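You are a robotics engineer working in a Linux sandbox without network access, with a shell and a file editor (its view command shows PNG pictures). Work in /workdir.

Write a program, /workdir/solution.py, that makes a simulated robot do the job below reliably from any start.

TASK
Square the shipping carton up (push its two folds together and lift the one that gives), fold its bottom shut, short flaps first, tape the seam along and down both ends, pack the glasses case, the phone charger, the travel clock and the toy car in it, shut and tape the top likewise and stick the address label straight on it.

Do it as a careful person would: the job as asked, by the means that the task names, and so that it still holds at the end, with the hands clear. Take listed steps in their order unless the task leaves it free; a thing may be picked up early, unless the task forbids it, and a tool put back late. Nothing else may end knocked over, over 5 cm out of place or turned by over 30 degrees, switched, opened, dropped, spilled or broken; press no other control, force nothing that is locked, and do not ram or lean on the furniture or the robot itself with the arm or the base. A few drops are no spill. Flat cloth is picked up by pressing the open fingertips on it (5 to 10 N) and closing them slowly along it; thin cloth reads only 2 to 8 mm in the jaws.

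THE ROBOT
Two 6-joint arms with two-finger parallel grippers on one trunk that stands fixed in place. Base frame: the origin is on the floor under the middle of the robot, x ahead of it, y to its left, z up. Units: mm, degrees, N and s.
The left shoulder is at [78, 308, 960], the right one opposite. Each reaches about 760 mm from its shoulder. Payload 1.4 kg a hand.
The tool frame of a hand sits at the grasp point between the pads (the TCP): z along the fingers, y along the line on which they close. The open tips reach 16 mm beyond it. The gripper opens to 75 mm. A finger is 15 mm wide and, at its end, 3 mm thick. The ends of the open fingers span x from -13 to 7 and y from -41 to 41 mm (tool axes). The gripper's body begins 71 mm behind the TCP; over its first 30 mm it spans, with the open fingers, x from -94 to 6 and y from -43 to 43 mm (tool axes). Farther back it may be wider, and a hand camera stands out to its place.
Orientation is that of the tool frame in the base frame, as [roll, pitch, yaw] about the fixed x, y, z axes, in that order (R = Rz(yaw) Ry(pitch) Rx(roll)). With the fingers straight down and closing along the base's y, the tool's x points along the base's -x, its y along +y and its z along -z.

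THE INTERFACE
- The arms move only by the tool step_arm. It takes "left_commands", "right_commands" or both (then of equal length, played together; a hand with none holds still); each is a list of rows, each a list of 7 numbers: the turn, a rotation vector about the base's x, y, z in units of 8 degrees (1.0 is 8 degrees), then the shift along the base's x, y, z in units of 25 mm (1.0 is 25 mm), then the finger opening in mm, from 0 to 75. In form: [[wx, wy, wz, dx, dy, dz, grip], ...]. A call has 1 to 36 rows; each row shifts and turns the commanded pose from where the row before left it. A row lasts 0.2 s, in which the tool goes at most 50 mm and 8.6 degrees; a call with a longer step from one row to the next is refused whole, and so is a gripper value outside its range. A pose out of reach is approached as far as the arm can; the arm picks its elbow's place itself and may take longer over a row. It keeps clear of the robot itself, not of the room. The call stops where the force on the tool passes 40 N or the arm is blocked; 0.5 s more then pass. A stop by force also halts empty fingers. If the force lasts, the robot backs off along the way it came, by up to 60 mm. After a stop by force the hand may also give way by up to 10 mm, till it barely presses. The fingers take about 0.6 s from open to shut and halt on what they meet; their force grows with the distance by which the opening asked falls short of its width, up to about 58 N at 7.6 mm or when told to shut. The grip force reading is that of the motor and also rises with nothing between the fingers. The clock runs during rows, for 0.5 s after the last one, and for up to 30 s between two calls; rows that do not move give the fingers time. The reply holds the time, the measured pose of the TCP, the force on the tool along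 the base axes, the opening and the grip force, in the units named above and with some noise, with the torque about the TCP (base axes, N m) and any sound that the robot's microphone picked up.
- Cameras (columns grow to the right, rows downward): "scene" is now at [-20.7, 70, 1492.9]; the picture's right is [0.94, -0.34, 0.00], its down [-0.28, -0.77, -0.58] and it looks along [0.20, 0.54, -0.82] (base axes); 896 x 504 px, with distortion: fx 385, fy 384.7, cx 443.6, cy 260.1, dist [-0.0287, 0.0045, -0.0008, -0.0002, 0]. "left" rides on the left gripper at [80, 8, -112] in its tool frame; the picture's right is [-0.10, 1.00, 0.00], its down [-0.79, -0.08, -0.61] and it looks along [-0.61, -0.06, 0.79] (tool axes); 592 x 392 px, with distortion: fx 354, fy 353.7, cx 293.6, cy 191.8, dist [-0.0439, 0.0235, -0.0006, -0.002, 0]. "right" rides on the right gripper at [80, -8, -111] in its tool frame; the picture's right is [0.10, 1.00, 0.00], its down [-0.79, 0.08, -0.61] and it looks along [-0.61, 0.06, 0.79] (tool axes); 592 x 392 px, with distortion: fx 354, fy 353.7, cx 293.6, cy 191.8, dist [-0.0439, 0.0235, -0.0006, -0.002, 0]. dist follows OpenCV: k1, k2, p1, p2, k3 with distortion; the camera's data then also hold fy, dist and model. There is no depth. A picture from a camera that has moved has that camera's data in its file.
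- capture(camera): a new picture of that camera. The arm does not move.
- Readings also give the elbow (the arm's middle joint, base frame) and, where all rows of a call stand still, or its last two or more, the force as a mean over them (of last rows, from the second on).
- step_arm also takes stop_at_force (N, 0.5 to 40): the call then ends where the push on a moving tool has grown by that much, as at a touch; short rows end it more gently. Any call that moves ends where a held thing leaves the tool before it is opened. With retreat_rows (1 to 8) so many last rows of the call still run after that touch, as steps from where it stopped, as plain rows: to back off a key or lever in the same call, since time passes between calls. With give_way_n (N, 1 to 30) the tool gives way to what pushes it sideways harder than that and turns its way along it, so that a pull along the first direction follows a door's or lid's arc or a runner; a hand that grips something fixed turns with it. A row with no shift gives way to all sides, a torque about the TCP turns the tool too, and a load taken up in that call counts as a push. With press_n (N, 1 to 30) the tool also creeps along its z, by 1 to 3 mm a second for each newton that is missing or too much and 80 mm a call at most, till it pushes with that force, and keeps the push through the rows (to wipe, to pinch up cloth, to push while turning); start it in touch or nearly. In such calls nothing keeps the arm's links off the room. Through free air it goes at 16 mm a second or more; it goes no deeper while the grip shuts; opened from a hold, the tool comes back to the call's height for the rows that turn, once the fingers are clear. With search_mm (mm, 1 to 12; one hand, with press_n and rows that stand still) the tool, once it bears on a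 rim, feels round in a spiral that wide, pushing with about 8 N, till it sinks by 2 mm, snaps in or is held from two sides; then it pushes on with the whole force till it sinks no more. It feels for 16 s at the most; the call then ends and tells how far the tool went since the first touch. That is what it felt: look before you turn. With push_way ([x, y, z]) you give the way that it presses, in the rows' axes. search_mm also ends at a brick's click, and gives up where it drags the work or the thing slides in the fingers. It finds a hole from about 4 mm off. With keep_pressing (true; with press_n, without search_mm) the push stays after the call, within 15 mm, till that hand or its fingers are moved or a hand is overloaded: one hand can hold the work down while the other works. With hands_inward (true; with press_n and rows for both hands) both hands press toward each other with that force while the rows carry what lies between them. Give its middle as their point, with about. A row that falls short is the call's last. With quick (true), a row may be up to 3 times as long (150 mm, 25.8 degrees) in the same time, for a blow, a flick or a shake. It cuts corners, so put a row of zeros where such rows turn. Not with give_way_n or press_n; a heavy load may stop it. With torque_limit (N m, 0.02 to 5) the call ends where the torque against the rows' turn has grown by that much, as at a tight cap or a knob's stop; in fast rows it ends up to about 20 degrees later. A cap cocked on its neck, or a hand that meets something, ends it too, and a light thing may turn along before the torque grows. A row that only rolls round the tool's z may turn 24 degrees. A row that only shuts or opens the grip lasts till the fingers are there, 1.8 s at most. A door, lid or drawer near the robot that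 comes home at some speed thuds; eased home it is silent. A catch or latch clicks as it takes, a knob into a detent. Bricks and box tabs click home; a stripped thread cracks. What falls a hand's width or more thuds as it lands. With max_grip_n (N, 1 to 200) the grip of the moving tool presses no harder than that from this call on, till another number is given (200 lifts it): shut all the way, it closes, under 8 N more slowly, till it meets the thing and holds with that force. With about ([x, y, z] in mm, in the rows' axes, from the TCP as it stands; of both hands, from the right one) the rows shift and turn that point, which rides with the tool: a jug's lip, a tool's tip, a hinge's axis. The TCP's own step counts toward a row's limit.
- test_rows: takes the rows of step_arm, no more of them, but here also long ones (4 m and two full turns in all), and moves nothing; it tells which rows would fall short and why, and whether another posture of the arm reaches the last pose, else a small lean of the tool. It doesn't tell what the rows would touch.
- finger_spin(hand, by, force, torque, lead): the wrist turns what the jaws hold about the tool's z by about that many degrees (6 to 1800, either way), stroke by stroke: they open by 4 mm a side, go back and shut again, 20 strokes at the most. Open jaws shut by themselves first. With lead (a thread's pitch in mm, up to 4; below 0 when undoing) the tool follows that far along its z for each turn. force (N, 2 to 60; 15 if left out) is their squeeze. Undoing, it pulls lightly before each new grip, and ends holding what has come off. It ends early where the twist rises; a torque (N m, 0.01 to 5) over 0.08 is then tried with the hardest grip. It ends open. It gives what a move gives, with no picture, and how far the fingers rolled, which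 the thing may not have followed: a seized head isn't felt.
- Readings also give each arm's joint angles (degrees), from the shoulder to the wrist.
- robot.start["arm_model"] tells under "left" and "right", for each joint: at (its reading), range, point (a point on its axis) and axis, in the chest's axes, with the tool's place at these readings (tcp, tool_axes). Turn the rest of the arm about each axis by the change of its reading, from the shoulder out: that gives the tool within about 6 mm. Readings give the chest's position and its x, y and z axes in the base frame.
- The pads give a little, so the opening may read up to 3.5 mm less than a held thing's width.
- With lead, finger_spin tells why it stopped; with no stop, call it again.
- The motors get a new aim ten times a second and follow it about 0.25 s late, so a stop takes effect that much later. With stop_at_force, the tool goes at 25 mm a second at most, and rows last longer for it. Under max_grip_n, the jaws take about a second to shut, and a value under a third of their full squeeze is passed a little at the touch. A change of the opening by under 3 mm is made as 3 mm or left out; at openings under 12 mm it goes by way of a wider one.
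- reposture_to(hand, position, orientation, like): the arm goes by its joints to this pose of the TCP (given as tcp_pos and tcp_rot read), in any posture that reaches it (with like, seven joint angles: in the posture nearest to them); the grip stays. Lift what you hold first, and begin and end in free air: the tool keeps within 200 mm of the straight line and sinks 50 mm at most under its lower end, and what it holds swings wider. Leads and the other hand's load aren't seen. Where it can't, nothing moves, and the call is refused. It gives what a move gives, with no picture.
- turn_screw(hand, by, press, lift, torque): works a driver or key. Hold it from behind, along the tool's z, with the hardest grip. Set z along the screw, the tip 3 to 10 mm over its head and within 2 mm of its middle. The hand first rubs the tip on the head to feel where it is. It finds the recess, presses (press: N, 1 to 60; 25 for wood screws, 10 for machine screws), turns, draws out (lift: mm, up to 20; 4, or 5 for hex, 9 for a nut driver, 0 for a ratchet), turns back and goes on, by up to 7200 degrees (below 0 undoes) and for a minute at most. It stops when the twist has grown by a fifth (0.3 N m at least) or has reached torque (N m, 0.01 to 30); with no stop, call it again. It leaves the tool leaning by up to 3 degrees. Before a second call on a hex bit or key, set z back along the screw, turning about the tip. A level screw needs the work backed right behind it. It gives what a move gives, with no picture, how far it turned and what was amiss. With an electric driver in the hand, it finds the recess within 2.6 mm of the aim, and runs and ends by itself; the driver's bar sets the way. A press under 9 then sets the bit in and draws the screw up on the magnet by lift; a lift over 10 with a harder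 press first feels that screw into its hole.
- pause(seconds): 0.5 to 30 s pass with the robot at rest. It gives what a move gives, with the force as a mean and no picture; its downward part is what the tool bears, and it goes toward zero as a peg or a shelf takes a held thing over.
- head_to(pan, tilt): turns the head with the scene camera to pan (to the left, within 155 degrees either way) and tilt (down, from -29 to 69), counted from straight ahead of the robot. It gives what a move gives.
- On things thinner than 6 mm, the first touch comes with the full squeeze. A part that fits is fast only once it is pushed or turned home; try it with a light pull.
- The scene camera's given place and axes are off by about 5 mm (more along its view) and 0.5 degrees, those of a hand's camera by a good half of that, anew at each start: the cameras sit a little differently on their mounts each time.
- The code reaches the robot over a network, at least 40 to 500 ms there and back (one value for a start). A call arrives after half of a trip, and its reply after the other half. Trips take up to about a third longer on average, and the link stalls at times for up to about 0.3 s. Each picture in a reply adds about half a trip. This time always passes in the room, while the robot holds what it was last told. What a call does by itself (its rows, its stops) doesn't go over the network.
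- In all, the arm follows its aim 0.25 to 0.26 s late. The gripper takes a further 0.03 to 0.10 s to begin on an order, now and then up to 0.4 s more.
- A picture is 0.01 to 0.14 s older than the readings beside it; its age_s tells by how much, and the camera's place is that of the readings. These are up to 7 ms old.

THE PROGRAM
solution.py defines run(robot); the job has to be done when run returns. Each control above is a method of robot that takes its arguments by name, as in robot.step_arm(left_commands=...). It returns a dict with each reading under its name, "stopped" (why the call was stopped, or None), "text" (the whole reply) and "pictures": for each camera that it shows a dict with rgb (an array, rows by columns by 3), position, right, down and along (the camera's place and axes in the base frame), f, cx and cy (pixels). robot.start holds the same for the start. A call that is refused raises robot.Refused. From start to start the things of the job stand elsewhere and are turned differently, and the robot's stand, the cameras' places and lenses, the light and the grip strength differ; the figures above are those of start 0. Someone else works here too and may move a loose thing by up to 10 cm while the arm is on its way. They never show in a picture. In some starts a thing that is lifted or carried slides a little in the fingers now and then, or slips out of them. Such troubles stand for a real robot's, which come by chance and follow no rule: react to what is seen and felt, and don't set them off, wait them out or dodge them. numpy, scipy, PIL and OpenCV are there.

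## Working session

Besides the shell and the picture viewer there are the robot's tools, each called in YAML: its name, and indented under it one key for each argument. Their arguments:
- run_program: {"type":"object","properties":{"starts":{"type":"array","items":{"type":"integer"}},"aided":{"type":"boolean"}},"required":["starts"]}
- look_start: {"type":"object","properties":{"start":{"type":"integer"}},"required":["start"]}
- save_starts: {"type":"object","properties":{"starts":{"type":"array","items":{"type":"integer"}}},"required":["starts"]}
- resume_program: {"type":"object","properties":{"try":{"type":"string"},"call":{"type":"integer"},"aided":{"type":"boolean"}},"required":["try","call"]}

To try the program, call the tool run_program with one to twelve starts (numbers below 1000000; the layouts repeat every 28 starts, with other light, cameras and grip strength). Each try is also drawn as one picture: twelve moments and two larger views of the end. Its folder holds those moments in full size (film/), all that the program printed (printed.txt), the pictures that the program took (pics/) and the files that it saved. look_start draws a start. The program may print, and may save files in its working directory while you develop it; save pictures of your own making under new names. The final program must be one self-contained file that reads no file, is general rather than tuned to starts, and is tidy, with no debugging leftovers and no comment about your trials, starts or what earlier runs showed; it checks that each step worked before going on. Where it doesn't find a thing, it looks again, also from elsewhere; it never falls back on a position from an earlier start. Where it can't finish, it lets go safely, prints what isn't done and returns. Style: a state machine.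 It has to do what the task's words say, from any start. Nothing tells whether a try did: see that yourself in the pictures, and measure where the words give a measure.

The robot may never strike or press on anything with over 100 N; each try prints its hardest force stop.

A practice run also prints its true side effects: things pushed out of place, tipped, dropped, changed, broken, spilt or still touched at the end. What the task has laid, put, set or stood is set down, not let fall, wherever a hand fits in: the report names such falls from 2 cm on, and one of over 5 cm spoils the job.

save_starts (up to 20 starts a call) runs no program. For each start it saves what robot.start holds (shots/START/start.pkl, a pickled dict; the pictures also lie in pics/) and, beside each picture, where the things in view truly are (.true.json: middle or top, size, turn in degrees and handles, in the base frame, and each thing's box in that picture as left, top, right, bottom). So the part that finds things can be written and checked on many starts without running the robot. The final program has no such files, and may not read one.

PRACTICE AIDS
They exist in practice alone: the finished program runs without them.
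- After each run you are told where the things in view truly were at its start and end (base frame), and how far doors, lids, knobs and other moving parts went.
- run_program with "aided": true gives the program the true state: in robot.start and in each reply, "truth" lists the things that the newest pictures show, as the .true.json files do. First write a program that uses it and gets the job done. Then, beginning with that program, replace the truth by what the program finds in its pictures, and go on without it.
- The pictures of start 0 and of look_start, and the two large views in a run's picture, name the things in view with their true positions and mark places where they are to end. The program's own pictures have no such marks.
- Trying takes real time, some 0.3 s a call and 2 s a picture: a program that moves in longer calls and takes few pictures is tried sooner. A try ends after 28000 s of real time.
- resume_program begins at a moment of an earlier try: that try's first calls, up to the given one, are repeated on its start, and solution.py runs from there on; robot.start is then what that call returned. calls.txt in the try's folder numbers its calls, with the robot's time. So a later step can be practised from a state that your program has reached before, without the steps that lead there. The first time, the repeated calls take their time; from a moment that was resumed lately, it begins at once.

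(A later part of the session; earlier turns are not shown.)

run_program:
  starts: [162,163,164,165,166,167,168,169,170,171,172,173]

```text
start 162: the program ran to its end; ended at 2008 s after 823 calls; force stops 0; side effects: none; picture: runs/129_start162/film.png
truly, at the start (base frame, mm): shipping carton middle [383.0, -57.0, 742.0], turned -102.0 degrees; glasses case middle [277.0, -572.0, 762.0], turned -120.0 degrees; shipping carton inside top [339.0, -48.0, 818.0], turned -102.0 degrees; phone charger middle [241.0, -458.0, 758.0], turned -126.0 degrees; travel clock middle [198.0, -520.0, 772.0], turned -117.0 degrees; toy car middle [157.0, -586.0, 763.0], turned -119.0 degrees; address label middle [447.0, -522.0, 815.0], turned -99.0 degrees; shipping carton left bottom flap middle [307.0, -6.0, 748.0], turned to 0.0 degrees (shut 90.0, open 0.0); shipping carton front bottom flap middle [296.0, -39.0, 742.0], turned to 0.0 degrees (shut 90.0, open 0.0); lost property tray middle [238.0, -547.0, 747.0], turned -122.0 degrees; shipping carton left wall middle [390.0, -23.0, 748.0], turned to 2.0 degrees (shut 90.0, open 0.0); shipping carton back bottom flap middle [266.0, -186.0, 751.0], turned to 0.0 degrees (shut 90.0, open 0.0); shipping carton back wall middle [353.0, -204.0, 751.0], turned to 178.0 degrees (shut 90.0, open 0.0); shipping carton right bottom flap middle [262.0, -221.0, 744.0], turned to -0.0 degrees (shut 90.0, open 0.0); shipping carton left top flap middle [473.0, -40.0, 748.0], turned to 0.0 degrees (shut 90.0, open 0.0); shipping carton front top flap middle [470.0, -75.0, 742.0], turned to 0.0 degrees (shut 90.0, open 0.0)
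truly, at the end (base frame, mm): address label middle [362.0, -114.0, 845.0], turned -9.0 degrees
truly, parts that move: shipping carton left bottom flap turns from 90 (shut) to 0 (open) degrees: 0 at the start, -0.4 to 165.4 on the way, 89.7 at the end; shipping carton front bottom flap turns from 90 (shut) to 0 (open) degrees: 0 at the start, 0 to 90.3 on the way, 90 at the end; shipping carton left wall turns from 90 (shut) to 0 (open) degrees: 2 at the start, 2 to 135 on the way, 90.2 at the end; shipping carton back bottom flap turns from 90 (shut) to 0 (open) degrees: 0 at the start, -8.7 to 90.3 on the way, 90 at the end; shipping carton back wall turns from 90 (shut) to 0 (open) degrees: 178 at the start, 45 to 178 on the way, 89.8 at the end; shipping carton right bottom flap turns from 90 (shut) to 0 (open) degrees: -0 at the start, -0 to 164.7 on the way, 89.7 at the end; shipping carton left top flap turns from 90 (shut) to 0 (open) degrees: 0 at the start, -0.1 to 134 on the way, 90 at the end; shipping carton front top flap turns from 90 (shut) to 0 (open) degrees: 0 at the start, -0.7 to 90.3 on the way, 90.2 at the end
square_up: the hands have no room
square_up: the hands have no room

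start 163: the program ran to its end; ended at 1901 s after 740 calls; force stops 0; side effects: none; picture: runs/129_start163/film.png
truly, at the start (base frame, mm): glasses case middle [278.0, -450.0, 762.0], turned -112.0 degrees; shipping carton inside top [460.0, -45.0, 818.0], turned -124.0 degrees; phone charger middle [227.0, -342.0, 758.0], turned -118.0 degrees; travel clock middle [193.0, -410.0, 772.0], turned -109.0 degrees; toy car middle [162.0, -481.0, 763.0], turned -111.0 degrees; address label middle [401.0, -494.0, 815.0], turned -124.0 degrees; lost property tray middle [236.0, -431.0, 747.0], turned -114.0 degrees; shipping carton back bottom flap middle [339.0, -144.0, 751.0], turned to 0.0 degrees (shut 90.0, open 0.0); shipping carton front bottom flap middle [423.0, -20.0, 742.0], turned to 0.0 degrees (shut 90.0, open 0.0); shipping carton left bottom flap middle [446.0, 7.0, 748.0], turned to 0.0 degrees (shut 90.0, open 0.0); shipping carton right bottom flap middle [323.0, -176.0, 744.0], turned to -0.0 degrees (shut 90.0, open 0.0); shipping carton back wall middle [413.0, -194.0, 751.0], turned to 178.0 degrees (shut 90.0, open 0.0); label feeder middle [423.0, -509.0, 777.0], turned -124.0 degrees; shipping carton left wall middle [516.0, -41.0, 748.0], turned to 2.0 degrees (shut 90.0, open 0.0); shipping carton right wall middle [393.0, -223.0, 744.0], turned to 2.0 degrees (shut 90.0, open 0.0); shipping carton back top flap middle [486.0, -244.0, 751.0], turned to 0.0 degrees (shut 90.0, open 0.0)
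truly, at the end (base frame, mm): shipping carton middle [604.0, -124.0, 792.0], turned -131.0 degrees; shipping carton inside top [546.0, -74.0, 748.0], turned -131.0 degrees; address label middle [495.0, -84.0, 845.0], turned -40.0 degrees
truly, parts that move: shipping carton back bottom flap turns from 90 (shut) to 0 (open) degrees: 0 at the start, -2.5 to 90.4 on the way, 90 at the end; shipping carton front bottom flap turns from 90 (shut) to 0 (open) degrees: 0 at the start, -0.4 to 90.4 on the way, 90 at the end; shipping carton left bottom flap turns from 90 (shut) to 0 (open) degrees: 0 at the start, -0.8 to 165.6 on the way, 89.7 at the end; shipping carton right bottom flap turns from 90 (shut) to 0 (open) degrees: -0 at the start, -1.1 to 164.8 on the way, 89.8 at the end; shipping carton back wall turns from 90 (shut) to 0 (open) degrees: 178 at the start, 45 to 178 on the way, 92.6 at the end; shipping carton left wall turns from 90 (shut) to 0 (open) degrees: 2 at the start, 2 to 135 on the way, 87.4 at the end; shipping carton right wall turns from 90 (shut) to 0 (open) degrees: 2 at the start, 2 to 89.2 on the way, 87.4 at the end; shipping carton back top flap turns from 90 (shut) to 0 (open) degrees: 0 at the start, -4.5 to 90.3 on the way, 90.2 at the end
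fold_long_flaps: a long flap still stands up

start 164: the program ran to its end; ended at 1437 s after 607 calls; force stops 0; side effects: none; picture: runs/129_start164/film.png
truly, at the start (base frame, mm): glasses case middle [530.0, -142.0, 762.0], turned -77.0 degrees; shipping carton inside top [318.0, 207.0, 818.0], turned -71.0 degrees; phone charger middle [426.0, -83.0, 758.0], turned -83.0 degrees; travel clock middle [437.0, -157.0, 772.0], turned -74.0 degrees; toy car middle [451.0, -234.0, 763.0], turned -76.0 degrees; address label middle [679.0, -130.0, 815.0], turned -95.0 degrees; shipping carton left wall middle [349.0, 255.0, 748.0], turned to 2.0 degrees (shut 90.0, open 0.0); shipping carton left bottom flap middle [268.0, 228.0, 748.0], turned to 0.0 degrees (shut 90.0, open 0.0); shipping carton front bottom flap middle [276.0, 193.0, 742.0], turned to 0.0 degrees (shut 90.0, open 0.0); shipping carton left top flap middle [429.0, 282.0, 748.0], turned to 0.0 degrees (shut 90.0, open 0.0); shipping carton front top flap middle [444.0, 250.0, 742.0], turned to 0.0 degrees (shut 90.0, open 0.0); shipping carton back wall middle [408.0, 79.0, 751.0], turned to 178.0 degrees (shut 90.0, open 0.0); shipping carton back bottom flap middle [323.0, 51.0, 751.0], turned to 0.0 degrees (shut 90.0, open 0.0); shipping carton back top flap middle [492.0, 108.0, 751.0], turned to 0.0 degrees (shut 90.0, open 0.0); red tape gun middle [357.0, 476.0, 769.0], turned 6.0 degrees; lost property tray middle [484.0, -150.0, 747.0], turned -79.0 degrees
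truly, at the end (base frame, mm): shipping carton middle [318.0, 19.0, 792.0], turned 173.0 degrees; glasses case middle [529.0, -140.0, 762.0], turned -75.0 degrees; shipping carton inside top [327.0, 95.0, 748.0], turned 173.0 degrees; phone charger middle [279.0, 120.0, 761.0], turned 85.0 degrees; travel clock middle [472.0, -140.0, 758.0], turned -76.0 degrees; toy car middle [385.0, 119.0, 764.0], turned -100.0 degrees; address label middle [679.0, -130.0, 815.0], turned -95.0 degrees
truly, parts that move: shipping carton left wall turns from 90 (shut) to 0 (open) degrees: 2 at the start, 2 to 135 on the way, 92.1 at the end; shipping carton left bottom flap turns from 90 (shut) to 0 (open) degrees: 0 at the start, 0 to 165.2 on the way, 89.9 at the end; shipping carton front bottom flap turns from 90 (shut) to 0 (open) degrees: 0 at the start, -2.5 to 90.3 on the way, 90.1 at the end; shipping carton left top flap turns from 90 (shut) to 0 (open) degrees: 0 at the start, -0.6 to 2.6 on the way, -0.6 at the end; shipping carton front top flap turns from 90 (shut) to 0 (open) degrees: 0 at the start, -2.3 to 8.9 on the way, -1.4 at the end; shipping carton back wall turns from 90 (shut) to 0 (open) degrees: 178 at the start, 45 to 178 on the way, 87.9 at the end; shipping carton back bottom flap turns from 90 (shut) to 0 (open) degrees: 0 at the start, -6.3 to 90.3 on the way, 90.2 at the end; shipping carton back top flap turns from 90 (shut) to 0 (open) degrees: 0 at the start, -7 to 3.8 on the way, -0.4 at the end
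pack: something is in the hand's way
pack: something is in the hand's way
pack: something is in the hand's way
pack: something is in the hand's way
pack: something is in the hand's way
pack: something is in the hand's way
Not done: packing the case, packing the clock, shutting and taping its top, putting the tape gun back, sticking the label on

start 165: the program ran to its end; ended at 1523 s after 694 calls; force stops 0; side effects: none; picture: runs/129_start165/film.png
truly, at the start (base frame, mm): glasses case middle [390.0, -398.0, 762.0], turned -99.0 degrees; shipping carton inside top [448.0, -16.0, 818.0], turned -96.0 degrees; phone charger middle [315.0, -305.0, 758.0], turned -105.0 degrees; travel clock middle [298.0, -378.0, 772.0], turned -96.0 degrees; toy car middle [283.0, -455.0, 763.0], turned -98.0 degrees; address label middle [560.0, -439.0, 815.0], turned -79.0 degrees; lost property tray middle [344.0, -389.0, 747.0], turned -101.0 degrees; shipping carton front bottom flap middle [404.0, -11.0, 742.0], turned to 0.0 degrees (shut 90.0, open 0.0); shipping carton left bottom flap middle [412.0, 23.0, 748.0], turned to 0.0 degrees (shut 90.0, open 0.0); shipping carton right bottom flap middle [389.0, -196.0, 744.0], turned to -0.0 degrees (shut 90.0, open 0.0); shipping carton back bottom flap middle [389.0, -160.0, 751.0], turned to 0.0 degrees (shut 90.0, open 0.0); shipping carton right wall middle [473.0, -205.0, 744.0], turned to 2.0 degrees (shut 90.0, open 0.0); shipping carton back wall middle [477.0, -170.0, 751.0], turned to 178.0 degrees (shut 90.0, open 0.0); shipping carton left wall middle [496.0, 14.0, 748.0], turned to 2.0 degrees (shut 90.0, open 0.0); shipping carton right top flap middle [558.0, -214.0, 744.0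], turned to -0.0 degrees (shut 90.0, open 0.0); label feeder middle [585.0, -434.0, 777.0], turned -79.0 degrees
truly, at the end (base frame, mm): shipping carton middle [633.0, -5.0, 792.0], turned -58.0 degrees; address label middle [565.0, -100.0, 845.0], turned 32.0 degrees
truly, parts that move: shipping carton front bottom flap turns from 90 (shut) to 0 (open) degrees: 0 at the start, 0 to 90.3 on the way, 90 at the end; shipping carton left bottom flap turns from 90 (shut) to 0 (open) degrees: 0 at the start, 0 to 164.4 on the way, 89.7 at the end; shipping carton right bottom flap turns from 90 (shut) to 0 (open) degrees: -0 at the start, -0 to 163.9 on the way, 89.8 at the end; shipping carton back bottom flap turns from 90 (shut) to 0 (open) degrees: 0 at the start, -8 to 90.3 on the way, 90 at the end; shipping carton right wall turns from 90 (shut) to 0 (open) degrees: 2 at the start, 2 to 90.7 on the way, 87.5 at the end; shipping carton back wall turns from 90 (shut) to 0 (open) degrees: 178 at the start, 45 to 178 on the way, 92.5 at the end; shipping carton left wall turns from 90 (shut) to 0 (open) degrees: 2 at the start, 2 to 135 on the way, 87.5 at the end; shipping carton right top flap turns from 90 (shut) to 0 (open) degrees: -0 at the start, -0 to 164.1 on the way, 90 at the end
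tape: the arm was stopped (stopped in row 19 (left hand): the held thing left the tool; the commanded pose is now the measured one)

start 166: the program ran to its end; ended at 1833 s after 722 calls; force stops 0; side effects: none; picture: runs/129_start166/film.png
truly, at the start (base frame, mm): shipping carton middle [520.0, 22.0, 742.0], turned -94.0 degrees; glasses case middle [487.0, -403.0, 762.0], turned -73.0 degrees; shipping carton inside top [475.0, 25.0, 818.0], turned -94.0 degrees; phone charger middle [379.0, -351.0, 758.0], turned -79.0 degrees; travel clock middle [395.0, -425.0, 772.0], turned -70.0 degrees; toy car middle [415.0, -500.0, 763.0], turned -72.0 degrees; address label middle [665.0, -358.0, 815.0], turned -101.0 degrees; shipping carton front bottom flap middle [431.0, 28.0, 742.0], turned to 0.0 degrees (shut 90.0, open 0.0); shipping carton left bottom flap middle [438.0, 63.0, 748.0], turned to 0.0 degrees (shut 90.0, open 0.0); shipping carton back bottom flap middle [420.0, -121.0, 751.0], turned to 0.0 degrees (shut 90.0, open 0.0); shipping carton right bottom flap middle [422.0, -157.0, 744.0], turned to -0.0 degrees (shut 90.0, open 0.0); shipping carton left wall middle [523.0, 57.0, 748.0], turned to 2.0 degrees (shut 90.0, open 0.0); shipping carton back wall middle [509.0, -128.0, 751.0], turned to 178.0 degrees (shut 90.0, open 0.0); lost property tray middle [442.0, -414.0, 747.0], turned -75.0 degrees; shipping carton left top flap middle [607.0, 50.0, 748.0], turned to 0.0 degrees (shut 90.0, open 0.0); shipping carton front top flap middle [609.0, 15.0, 742.0], turned to 0.0 degrees (shut 90.0, open 0.0)
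truly, at the end (base frame, mm): address label middle [415.0, -64.0, 845.0], turned -151.0 degrees
truly, parts that move: shipping carton front bottom flap turns from 90 (shut) to 0 (open) degrees: 0 at the start, 0 to 90.3 on the way, 90 at the end; shipping carton left bottom flap turns from 90 (shut) to 0 (open) degrees: 0 at the start, -1.1 to 167 on the way, 89.7 at the end; shipping carton back bottom flap turns from 90 (shut) to 0 (open) degrees: 0 at the start, -9.6 to 90.3 on the way, 90 at the end; shipping carton right bottom flap turns from 90 (shut) to 0 (open) degrees: -0 at the start, -0.1 to 166 on the way, 89.7 at the end; shipping carton left wall turns from 90 (shut) to 0 (open) degrees: 2 at the start, 2 to 135 on the way, 88.1 at the end; shipping carton back wall turns from 90 (shut) to 0 (open) degrees: 178 at the start, 45 to 178 on the way, 91.9 at the end; shipping carton left top flap turns from 90 (shut) to 0 (open) degrees: 0 at the start, 0 to 133.9 on the way, 90 at the end; shipping carton front top flap turns from 90 (shut) to 0 (open) degrees: 0 at the start, -4.1 to 90.3 on the way, 90.2 at the end

start 167: the program ran to its end; ended at 1679 s after 717 calls; force stops 1, the hardest at 44 N; side effects: none; picture: runs/129_start167/film.png
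truly, at the start (base frame, mm): shipping carton middle [448.0, 25.0, 742.0], turned -88.0 degrees; glasses case middle [306.0, -433.0, 762.0], turned 170.0 degrees; shipping carton inside top [403.0, 24.0, 818.0], turned -88.0 degrees; phone charger middle [401.0, -361.0, 758.0], turned 164.0 degrees; travel clock middle [328.0, -342.0, 772.0], turned 173.0 degrees; toy car middle [252.0, -325.0, 763.0], turned 171.0 degrees; address label middle [515.0, -417.0, 815.0], turned -96.0 degrees; shipping carton left bottom flap middle [362.0, 58.0, 748.0], turned to 0.0 degrees (shut 90.0, open 0.0); shipping carton front bottom flap middle [359.0, 23.0, 742.0], turned to 0.0 degrees (shut 90.0, open 0.0); shipping carton back bottom flap middle [364.0, -127.0, 751.0], turned to 0.0 degrees (shut 90.0, open 0.0); shipping carton left wall middle [447.0, 60.0, 748.0], turned to 2.0 degrees (shut 90.0, open 0.0); shipping carton right bottom flap middle [369.0, -162.0, 744.0], turned to -0.0 degrees (shut 90.0, open 0.0); lost property tray middle [316.0, -388.0, 747.0], turned 168.0 degrees; shipping carton back wall middle [452.0, -125.0, 751.0], turned to 178.0 degrees (shut 90.0, open 0.0); shipping carton left top flap middle [532.0, 63.0, 748.0], turned to 0.0 degrees (shut 90.0, open 0.0); shipping carton right wall middle [453.0, -160.0, 744.0], turned to 2.0 degrees (shut 90.0, open 0.0)
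truly, at the end (base frame, mm): address label middle [424.0, -86.0, 845.0], turned -21.0 degrees
truly, parts that move: shipping carton left bottom flap turns from 90 (shut) to 0 (open) degrees: 0 at the start, -0.4 to 164.9 on the way, 89.7 at the end; shipping carton front bottom flap turns from 90 (shut) to 0 (open) degrees: 0 at the start, 0 to 90.3 on the way, 90 at the end; shipping carton back bottom flap turns from 90 (shut) to 0 (open) degrees: 0 at the start, -8.3 to 90.3 on the way, 90 at the end; shipping carton left wall turns from 90 (shut) to 0 (open) degrees: 2 at the start, 2 to 135 on the way, 87.4 at the end; shipping carton right bottom flap turns from 90 (shut) to 0 (open) degrees: -0 at the start, -0 to 165 on the way, 89.7 at the end; shipping carton back wall turns from 90 (shut) to 0 (open) degrees: 178 at the start, 45 to 178 on the way, 92.6 at the end; shipping carton left top flap turns from 90 (shut) to 0 (open) degrees: 0 at the start, -1.1 to 134.3 on the way, 90 at the end; shipping carton right wall turns from 90 (shut) to 0 (open) degrees: 2 at the start, 2 to 89.8 on the way, 87.4 at the end
pack: the arm was stopped (stopped in row 8 (right hand): the force on the tool passed its limit at 44 N (the readings are from after the stop); the commanded pose is now the measured one)
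pack: the arm was stopped (out of reach)

start 168: the program ran to its end; ended at 286 s after 108 calls; force stops 0; side effects: none; picture: runs/129_start168/film.png
truly, at the start (base frame, mm): glasses case middle [431.0, 255.0, 762.0], turned -33.0 degrees; shipping carton inside top [51.0, 463.0, 818.0], turned -35.0 degrees; phone charger middle [315.0, 227.0, 758.0], turned -39.0 degrees; travel clock middle [375.0, 180.0, 772.0], turned -30.0 degrees; toy car middle [438.0, 135.0, 763.0], turned -32.0 degrees; address label middle [499.0, 394.0, 815.0], turned -35.0 degrees; shipping carton right wall middle [228.0, 392.0, 744.0], turned to 2.0 degrees (shut 90.0, open 0.0); shipping carton back top flap middle [251.0, 485.0, 751.0], turned to 0.0 degrees (shut 90.0, open 0.0); shipping carton back wall middle [199.0, 413.0, 751.0], turned to 178.0 degrees (shut 90.0, open 0.0); shipping carton right bottom flap middle [179.0, 323.0, 744.0], turned to -0.0 degrees (shut 90.0, open 0.0); label feeder middle [514.0, 416.0, 777.0], turned -35.0 degrees; shipping carton back bottom flap middle [148.0, 341.0, 751.0], turned to 0.0 degrees (shut 90.0, open 0.0); lost property tray middle [404.0, 218.0, 747.0], turned -35.0 degrees; carton leaflet middle [341.0, 723.0, 873.0], turned -35.0 degrees; shipping carton left top flap middle [98.0, 589.0, 748.0], turned to 0.0 degrees (shut 90.0, open 0.0); shipping carton left wall middle [49.0, 520.0, 748.0], turned to 2.0 degrees (shut 90.0, open 0.0)
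truly, at the end (base frame, mm): glasses case middle [431.0, 255.0, 762.0], turned -33.0 degrees; phone charger middle [315.0, 227.0, 758.0], turned -39.0 degrees; travel clock middle [375.0, 180.0, 772.0], turned -30.0 degrees; toy car middle [438.0, 135.0, 763.0], turned -32.0 degrees; address label middle [499.0, 394.0, 815.0], turned -35.0 degrees
truly, parts that move: shipping carton right wall turns from 90 (shut) to 0 (open) degrees: 2 at the start, 2 to 2 on the way, 2 at the end; shipping carton back top flap turns from 90 (shut) to 0 (open) degrees: 0 at the start, 0 to 0 on the way, 0 at the end; shipping carton back wall turns from 90 (shut) to 0 (open) degrees: 178 at the start, 178 to 178 on the way, 178 at the end; shipping carton right bottom flap turns from 90 (shut) to 0 (open) degrees: -0 at the start, -0 to -0 on the way, -0 at the end; shipping carton back bottom flap turns from 90 (shut) to 0 (open) degrees: 0 at the start, 0 to 0 on the way, 0 at the end; shipping carton left top flap turns from 90 (shut) to 0 (open) degrees: 0 at the start, 0 to 0 on the way, 0 at the end; shipping carton left wall turns from 90 (shut) to 0 (open) degrees: 2 at the start, 2 to 2 on the way, 2 at the end
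look_round: the flat carton is not to be seen
look_round: the flat carton is not to be seen
look_round: the flat carton is not to be seen
look_round: the flat carton is not to be seen
look_round: the flat carton is not to be seen
look_round: the flat carton is not to be seen
Not done: squaring the carton up, shutting and taping its bottom, packing the charger, packing the car, packing the case, packing the clock, shutting and taping its top, sticking the label on

start 169: the program ran to its end; ended at 1839 s after 822 calls; force stops 1, the hardest at 44 N; side effects: none; picture: runs/129_start169/film.png
truly, at the start (base frame, mm): glasses case middle [306.0, -437.0, 762.0], turned -122.0 degrees; shipping carton inside top [504.0, -52.0, 818.0], turned -124.0 degrees; phone charger middle [274.0, -322.0, 758.0], turned -128.0 degrees; travel clock middle [229.0, -383.0, 772.0], turned -119.0 degrees; toy car middle [185.0, -448.0, 763.0], turned -121.0 degrees; address label middle [446.0, -502.0, 815.0], turned -124.0 degrees; lost property tray middle [267.0, -412.0, 747.0], turned -124.0 degrees; shipping carton right bottom flap middle [367.0, -183.0, 744.0], turned to -0.0 degrees (shut 90.0, open 0.0); shipping carton right wall middle [437.0, -231.0, 744.0], turned to 2.0 degrees (shut 90.0, open 0.0); shipping carton back bottom flap middle [383.0, -152.0, 751.0], turned to 0.0 degrees (shut 90.0, open 0.0); shipping carton back wall middle [457.0, -201.0, 751.0], turned to 178.0 degrees (shut 90.0, open 0.0); shipping carton front bottom flap middle [467.0, -27.0, 742.0], turned to 0.0 degrees (shut 90.0, open 0.0); shipping carton right top flap middle [508.0, -278.0, 744.0], turned to -0.0 degrees (shut 90.0, open 0.0); shipping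 carton left bottom flap middle [490.0, -1.0, 748.0], turned to 0.0 degrees (shut 90.0, open 0.0); shipping carton back top flap middle [531.0, -251.0, 751.0], turned to 0.0 degrees (shut 90.0, open 0.0); label feeder middle [468.0, -516.0, 777.0], turned -124.0 degrees
truly, at the end (base frame, mm): shipping carton middle [605.0, -84.0, 792.0], turned -133.0 degrees; shipping carton inside top [549.0, -31.0, 748.0], turned -133.0 degrees; address label middle [498.0, -42.0, 845.0], turned -43.0 degrees
truly, parts that move: shipping carton right bottom flap turns from 90 (shut) to 0 (open) degrees: -0 at the start, -0.3 to 164.8 on the way, 89.7 at the end; shipping carton right wall turns from 90 (shut) to 0 (open) degrees: 2 at the start, 2 to 89 on the way, 88.9 at the end; shipping carton back bottom flap turns from 90 (shut) to 0 (open) degrees: 0 at the start, -6.1 to 90.3 on the way, 90 at the end; shipping carton back wall turns from 90 (shut) to 0 (open) degrees: 178 at the start, 45 to 178 on the way, 91.1 at the end; shipping carton front bottom flap turns from 90 (shut) to 0 (open) degrees: 0 at the start, -1.6 to 90.3 on the way, 90 at the end; shipping carton right top flap turns from 90 (shut) to 0 (open) degrees: -0 at the start, -0.2 to 162.7 on the way, 89.9 at the end; shipping carton left bottom flap turns from 90 (shut) to 0 (open) degrees: 0 at the start, -0.2 to 164.9 on the way, 89.7 at the end; shipping carton back top flap turns from 90 (shut) to 0 (open) degrees: 0 at the start, -4.3 to 90.3 on the way, 90.2 at the end
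tape: the arm was stopped (stopped in row 8 (left hand): the held thing left the tool; the commanded pose is now the measured one)
tip_over: the arm was stopped (stopped in row 6 (right hand): the force on the tool passed its limit at 44 N (the readings are from after the stop); the commanded pose is now the measured one)
pack: the arm was stopped (stopped in row 7 (right hand): the held thing left the tool; the commanded pose is now the measured one)

start 170: the program ran to its end; ended at 1800 s after 715 calls; force stops 0; side effects: none; picture: runs/129_start170/film.png
truly, at the start (base frame, mm): shipping carton middle [483.0, 195.0, 742.0], turned -57.0 degrees; glasses case middle [618.0, -253.0, 762.0], turned -74.0 degrees; shipping carton inside top [446.0, 171.0, 818.0], turned -57.0 degrees; phone charger middle [511.0, -200.0, 758.0], turned -80.0 degrees; travel clock middle [526.0, -274.0, 772.0], turned -71.0 degrees; toy car middle [546.0, -350.0, 763.0], turned -73.0 degrees; address label middle [767.0, -206.0, 815.0], turned -73.0 degrees; shipping carton left bottom flap middle [393.0, 179.0, 748.0], turned to 0.0 degrees (shut 90.0, open 0.0); shipping carton front bottom flap middle [408.0, 148.0, 742.0], turned to 0.0 degrees (shut 90.0, open 0.0); shipping carton left wall middle [464.0, 225.0, 748.0], turned to 2.0 degrees (shut 90.0, open 0.0); shipping carton back bottom flap middle [489.0, 21.0, 751.0], turned to 0.0 degrees (shut 90.0, open 0.0); lost property tray middle [573.0, -264.0, 747.0], turned -76.0 degrees; shipping carton right bottom flap middle [511.0, -6.0, 744.0], turned to -0.0 degrees (shut 90.0, open 0.0); shipping carton back wall middle [564.0, 69.0, 751.0], turned to 178.0 degrees (shut 90.0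, open 0.0); shipping carton left top flap middle [536.0, 271.0, 748.0], turned to 0.0 degrees (shut 90.0, open 0.0); shipping carton front top flap middle [558.0, 243.0, 742.0], turned to 0.0 degrees (shut 90.0, open 0.0)
truly, at the end (base frame, mm): address label middle [501.0, 28.0, 845.0], turned -141.0 degrees
truly, parts that move: shipping carton left bottom flap turns from 90 (shut) to 0 (open) degrees: 0 at the start, 0 to 165.1 on the way, 89.7 at the end; shipping carton front bottom flap turns from 90 (shut) to 0 (open) degrees: 0 at the start, -0.3 to 90.3 on the way, 90 at the end; shipping carton left wall turns from 90 (shut) to 0 (open) degrees: 2 at the start, 2 to 135 on the way, 87.5 at the end; shipping carton back bottom flap turns from 90 (shut) to 0 (open) degrees: 0 at the start, -8.1 to 90.5 on the way, 90 at the end; shipping carton right bottom flap turns from 90 (shut) to 0 (open) degrees: -0 at the start, -0 to 167.7 on the way, 89.7 at the end; shipping carton back wall turns from 90 (shut) to 0 (open) degrees: 178 at the start, 45 to 178 on the way, 92.5 at the end; shipping carton left top flap turns from 90 (shut) to 0 (open) degrees: 0 at the start, -0.6 to 133.4 on the way, 90 at the end; shipping carton front top flap turns from 90 (shut) to 0 (open) degrees: 0 at the start, -1.1 to 90.3 on the way, 90.1 at the end

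start 171: the program ran to its end; ended at 2115 s after 841 calls; force stops 0; side effects: none; picture: runs/129_start171/film.png
truly, at the start (base frame, mm): glasses case middle [478.0, -279.0, 762.0], turned -87.0 degrees; shipping carton inside top [429.0, 145.0, 818.0], turned -112.0 degrees; phone charger middle [386.0, -203.0, 758.0], turned -93.0 degrees; travel clock middle [383.0, -278.0, 772.0], turned -84.0 degrees; toy car middle [385.0, -356.0, 763.0], turned -86.0 degrees; address label middle [600.0, -232.0, 815.0], turned -75.0 degrees; shipping carton back bottom flap middle [332.0, 23.0, 751.0], turned to 0.0 degrees (shut 90.0, open 0.0); shipping carton front bottom flap middle [388.0, 162.0, 742.0], turned to 0.0 degrees (shut 90.0, open 0.0); shipping carton left bottom flap middle [404.0, 193.0, 748.0], turned to 0.0 degrees (shut 90.0, open 0.0); lost property tray middle [432.0, -280.0, 747.0], turned -89.0 degrees; shipping carton right bottom flap middle [322.0, -11.0, 744.0], turned to -0.0 degrees (shut 90.0, open 0.0); shipping carton back wall middle [414.0, -10.0, 751.0], turned to 178.0 degrees (shut 90.0, open 0.0); shipping carton left wall middle [483.0, 162.0, 748.0], turned to 2.0 degrees (shut 90.0, open 0.0); shipping carton right wall middle [401.0, -43.0, 744.0], turned to 2.0 degrees (shut 90.0, open 0.0); shipping carton right top flap middle [480.0, -74.0, 744.0], turned to -0.0 degrees (shut 90.0, open 0.0); shipping carton back top flap middle [497.0, -43.0, 751.0], turned to 0.0 degrees (shut 90.0, open 0.0)
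truly, at the end (base frame, mm): shipping carton middle [550.0, 124.0, 792.0], turned -32.0 degrees; address label middle [460.0, 59.0, 845.0], turned -120.0 degrees
truly, parts that move: shipping carton back bottom flap turns from 90 (shut) to 0 (open) degrees: 0 at the start, -8.5 to 90.3 on the way, 90 at the end; shipping carton front bottom flap turns from 90 (shut) to 0 (open) degrees: 0 at the start, -1.9 to 90.3 on the way, 90 at the end; shipping carton left bottom flap turns from 90 (shut) to 0 (open) degrees: 0 at the start, -0.8 to 164.6 on the way, 89.7 at the end; shipping carton right bottom flap turns from 90 (shut) to 0 (open) degrees: -0 at the start, -1.4 to 165.1 on the way, 89.7 at the end; shipping carton back wall turns from 90 (shut) to 0 (open) degrees: 178 at the start, 45 to 178 on the way, 89.8 at the end; shipping carton left wall turns from 90 (shut) to 0 (open) degrees: 2 at the start, 2 to 135 on the way, 90.2 at the end; shipping carton right wall turns from 90 (shut) to 0 (open) degrees: 2 at the start, 2 to 91.4 on the way, 90.2 at the end; shipping carton right top flap turns from 90 (shut) to 0 (open) degrees: -0 at the start, -0 to 136.6 on the way, 89.9 at the end
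tape: the arm was stopped (stopped in row 23 (left hand): the held thing left the tool; the commanded pose is now the measured one)
tape: the arm was stopped (stopped in row 18 (left hand): the held thing left the tool; the commanded pose is now the measured one)
tape: the tape gun sits badly in the hand

start 172: the program ran to its end; ended at 2011 s after 768 calls; force stops 0; side effects: none; picture: runs/129_start172/film.png
truly, at the start (base frame, mm): shipping carton middle [363.0, 254.0, 742.0], turned -48.0 degrees; glasses case middle [625.0, -88.0, 762.0], turned -50.0 degrees; shipping carton inside top [330.0, 224.0, 818.0], turned -48.0 degrees; phone charger middle [506.0, -83.0, 758.0], turned -56.0 degrees; travel clock middle [550.0, -145.0, 772.0], turned -47.0 degrees; toy car middle [598.0, -206.0, 763.0], turned -49.0 degrees; address label middle [754.0, -11.0, 815.0], turned -55.0 degrees; shipping carton left bottom flap middle [277.0, 223.0, 748.0], turned to 0.0 degrees (shut 90.0, open 0.0); shipping carton front bottom flap middle [297.0, 195.0, 742.0], turned to 0.0 degrees (shut 90.0, open 0.0); shipping carton left wall middle [340.0, 280.0, 748.0], turned to 2.0 degrees (shut 90.0, open 0.0); shipping carton back bottom flap middle [398.0, 83.0, 751.0], turned to 0.0 degrees (shut 90.0, open 0.0); shipping carton back wall middle [464.0, 143.0, 751.0], turned to 178.0 degrees (shut 90.0, open 0.0); shipping carton left top flap middle [403.0, 337.0, 748.0], turned to 0.0 degrees (shut 90.0, open 0.0); shipping carton front top flap middle [429.0, 313.0, 742.0], turned to 0.0 degrees (shut 90.0, open 0.0); shipping carton right bottom flap middle [424.0, 60.0, 744.0], turned to -0.0 degrees (shut 90.0, open 0.0); shipping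 carton back top flap middle [530.0, 202.0, 751.0], turned to 0.0 degrees (shut 90.0, open 0.0)
truly, at the end (base frame, mm): shipping carton middle [520.0, 212.0, 792.0], turned -27.0 degrees; address label middle [437.0, 146.0, 845.0], turned -116.0 degrees
truly, parts that move: shipping carton left bottom flap turns from 90 (shut) to 0 (open) degrees: 0 at the start, -0.9 to 164.4 on the way, 89.7 at the end; shipping carton front bottom flap turns from 90 (shut) to 0 (open) degrees: 0 at the start, -0.7 to 90.4 on the way, 90 at the end; shipping carton left wall turns from 90 (shut) to 0 (open) degrees: 2 at the start, 2 to 135 on the way, 89.2 at the end; shipping carton back bottom flap turns from 90 (shut) to 0 (open) degrees: 0 at the start, -20.8 to 90.4 on the way, 90 at the end; shipping carton back wall turns from 90 (shut) to 0 (open) degrees: 178 at the start, 45 to 178 on the way, 90.8 at the end; shipping carton left top flap turns from 90 (shut) to 0 (open) degrees: 0 at the start, 0 to 134 on the way, 90 at the end; shipping carton front top flap turns from 90 (shut) to 0 (open) degrees: 0 at the start, -1.3 to 90.3 on the way, 90.2 at the end; shipping carton right bottom flap turns from 90 (shut) to 0 (open) degrees: -0 at the start, -0.9 to 165.5 on the way, 89.7 at the end
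pack: the case has been moved

start 173: the program ran to its end; ended at 2155 s after 821 calls; force stops 0; side effects: none; picture: runs/129_start173/film.png
truly, at the start (base frame, mm): glasses case middle [234.0, -360.0, 762.0], turned 92.0 degrees; shipping carton inside top [396.0, 95.0, 818.0], turned -104.0 degrees; phone charger middle [324.0, -438.0, 758.0], turned 86.0 degrees; travel clock middle [328.0, -363.0, 772.0], turned 95.0 degrees; toy car middle [328.0, -285.0, 763.0], turned 93.0 degrees; address label middle [496.0, -348.0, 815.0], turned -104.0 degrees; shipping carton back bottom flap middle [317.0, -40.0, 751.0], turned to 0.0 degrees (shut 90.0, open 0.0); lost property tray middle [280.0, -361.0, 747.0], turned 90.0 degrees; shipping carton right bottom flap middle [313.0, -75.0, 744.0], turned to -0.0 degrees (shut 90.0, open 0.0); shipping carton front bottom flap middle [354.0, 105.0, 742.0], turned to 0.0 degrees (shut 90.0, open 0.0); shipping carton left bottom flap middle [366.0, 138.0, 748.0], turned to 0.0 degrees (shut 90.0, open 0.0); shipping carton back wall middle [404.0, -62.0, 751.0], turned to 178.0 degrees (shut 90.0, open 0.0); shipping carton right wall middle [395.0, -96.0, 744.0], turned to 2.0 degrees (shut 90.0, open 0.0); shipping carton left wall middle [448.0, 118.0, 748.0], turned to 2.0 degrees (shut 90.0, open 0.0); label feeder middle [521.0, -354.0, 777.0], turned -104.0 degrees; shipping carton right top flap middle [477.0, -116.0, 744.0], turned to -0.0 degrees (shut 90.0, open 0.0)
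truly, at the end (base frame, mm): shipping carton middle [540.0, -56.0, 792.0], turned -67.0 degrees; address label middle [431.0, -60.0, 845.0], turned -154.0 degrees
truly, parts that move: shipping carton back bottom flap turns from 90 (shut) to 0 (open) degrees: 0 at the start, -6.4 to 90.4 on the way, 90 at the end; shipping carton right bottom flap turns from 90 (shut) to 0 (open) degrees: -0 at the start, -0 to 164.9 on the way, 89.7 at the end; shipping carton front bottom flap turns from 90 (shut) to 0 (open) degrees: 0 at the start, 0 to 90.4 on the way, 90 at the end; shipping carton left bottom flap turns from 90 (shut) to 0 (open) degrees: 0 at the start, -0.3 to 166.3 on the way, 89.7 at the end; shipping carton back wall turns from 90 (shut) to 0 (open) degrees: 178 at the start, 45 to 178 on the way, 92.6 at the end; shipping carton right wall turns from 90 (shut) to 0 (open) degrees: 2 at the start, 2 to 135 on the way, 87.4 at the end; shipping carton left wall turns from 90 (shut) to 0 (open) degrees: 2 at the start, 2 to 135 on the way, 87.4 at the end; shipping carton right top flap turns from 90 (shut) to 0 (open) degrees: -0 at the start, -0 to 163 on the way, 90 at the end
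tape: the arm was stopped (stopped in row 6 (left hand): the held thing left the tool; the commanded pose is now the measured one)
tape: the arm was stopped (stopped in row 6 (left hand): the held thing left the tool; the commanded pose is now the measured one)
pack: the hand does not get down into the carton
tape: the arm was stopped (stopped in row 9 (left hand): the held thing left the tool; the commanded pose is now the measured one)
```

```bash
cd /workdir && cat runs/129_start164/printed.txt | cut -c1-200 | head -60 && wc -l runs/129_start164/calls.txt && ls runs/129_start164/pics | grep png | tail -40
```

```text
pack: something is in the hand's way
pack: something is in the hand's way
pack: something is in the hand's way
pack: something is in the hand's way
pack: something is in the hand's way
pack: something is in the hand's way
Not done: packing the case, packing the clock, shutting and taping its top, putting the tape gun back, sticking the label on
607 runs/129_start164/calls.txt
376_scene.png
382_scene.png
387_scene.png
393_scene.png
396_scene.png
403_scene.png
407_right.png
415_scene.png
421_scene.png
425_right.png
438_scene.png
446_scene.png
450_right.png
453_right.png
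464_scene.png
474_scene.png
477_right.png
485_scene.png
492_scene.png
498_right.png
511_scene.png
514_right.png
517_right.png
530_scene.png
533_right.png
539_scene.png
544_scene.png
549_right.png
562_scene.png
566_right.png
571_right.png
584_scene.png
589_right.png
597_scene.png
602_scene.png
608_right.png
621_scene.png
624_right.png
628_right.png
640_scene.png
```

```bash
cd /workdir && grep -n "def " src/g_job.py && wc -l src/*.py
```

```text
9:    def __init__(self, robot):
24:    def run(self):
31:    def go_through(self, state):
44:    def least_room(self):
49:    def restless(self):
53:    def next_state(self):
72:    def not_done(self):
82:    def obstacles(self, *spared):
85:    def room(self, ways, *spared):
88:    def plan(self, ways, *spared):
94:    def gaps_round(self, carton, places):
102:    def best_spot(self, carton, steps, *spared):
110:        def merit(ways_at, place, enough):
113:        def cost(place):
117:        def rate(places, count):
137:    def approach(self, **aims):
143:    def make_sure_of(self, name, camera='scene'):
147:    def put_back(self, hand):
158:    def begin(self, ways):
164:    def perform(self, ways, intended, lead=None):
172:    def overview(self, camera, thing):
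181:    def find_carton(self):
194:    def parked(self, *hands):
199:    def look_closely(self, name, hand):
217:    def shift_carton(self, goal):
221:        def is_free(begin, end):
225:        def way_left(place):
239:    def make_room(self, steps, *spared):
241:        def room(spot):
255:    def park(self, *hands):
258:    def viewpoints(self, hand, target, distances, tilt):
269:    def look_round(self):
285:    def find_label(self, carton):
291:    def calibrate(self):
310:    def square_up(self):
316:        def hold_down(first_depth, depth, *attitude):
322:        def swing(corners, force):
351:    def tip_over(self):
356:    def fold_short_flaps(self):
367:    def fold_long_flaps(self):
373:    def handy_place(self):
375:        def margins(gun):
386:    def slide(self, name, goals, force=200):
398:    def slide_gun(self, goal):
405:    def look_at_gun(self):
414:    def find_fallen_gun(self):
421:    def lay_gun_flat(self):
438:    def take_gun(self):
462:    def tape(self):
491:    def check_tape(self, flaps_before):
505:    def tidy_gun(self):
514:    def free_good(self, name):
520:    def pack(self):
525:        def ways_at(spot, k=0):
529:        def check_hold():
566:    def take_label(self):
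597:    def stick_label(self):
612:    def smooth_label(self):
623:    def note_fall(self, arm):
635:    def recover(self):
654:    def give_up(self):
   183 src/a_maths.py
   462 src/b_arms.py
    93 src/c_plan.py
   277 src/d_sight.py
   333 src/e_things.py
   461 src/f_moves.py
   661 src/g_job.py
     3 src/z_run.py
  2473 total
```

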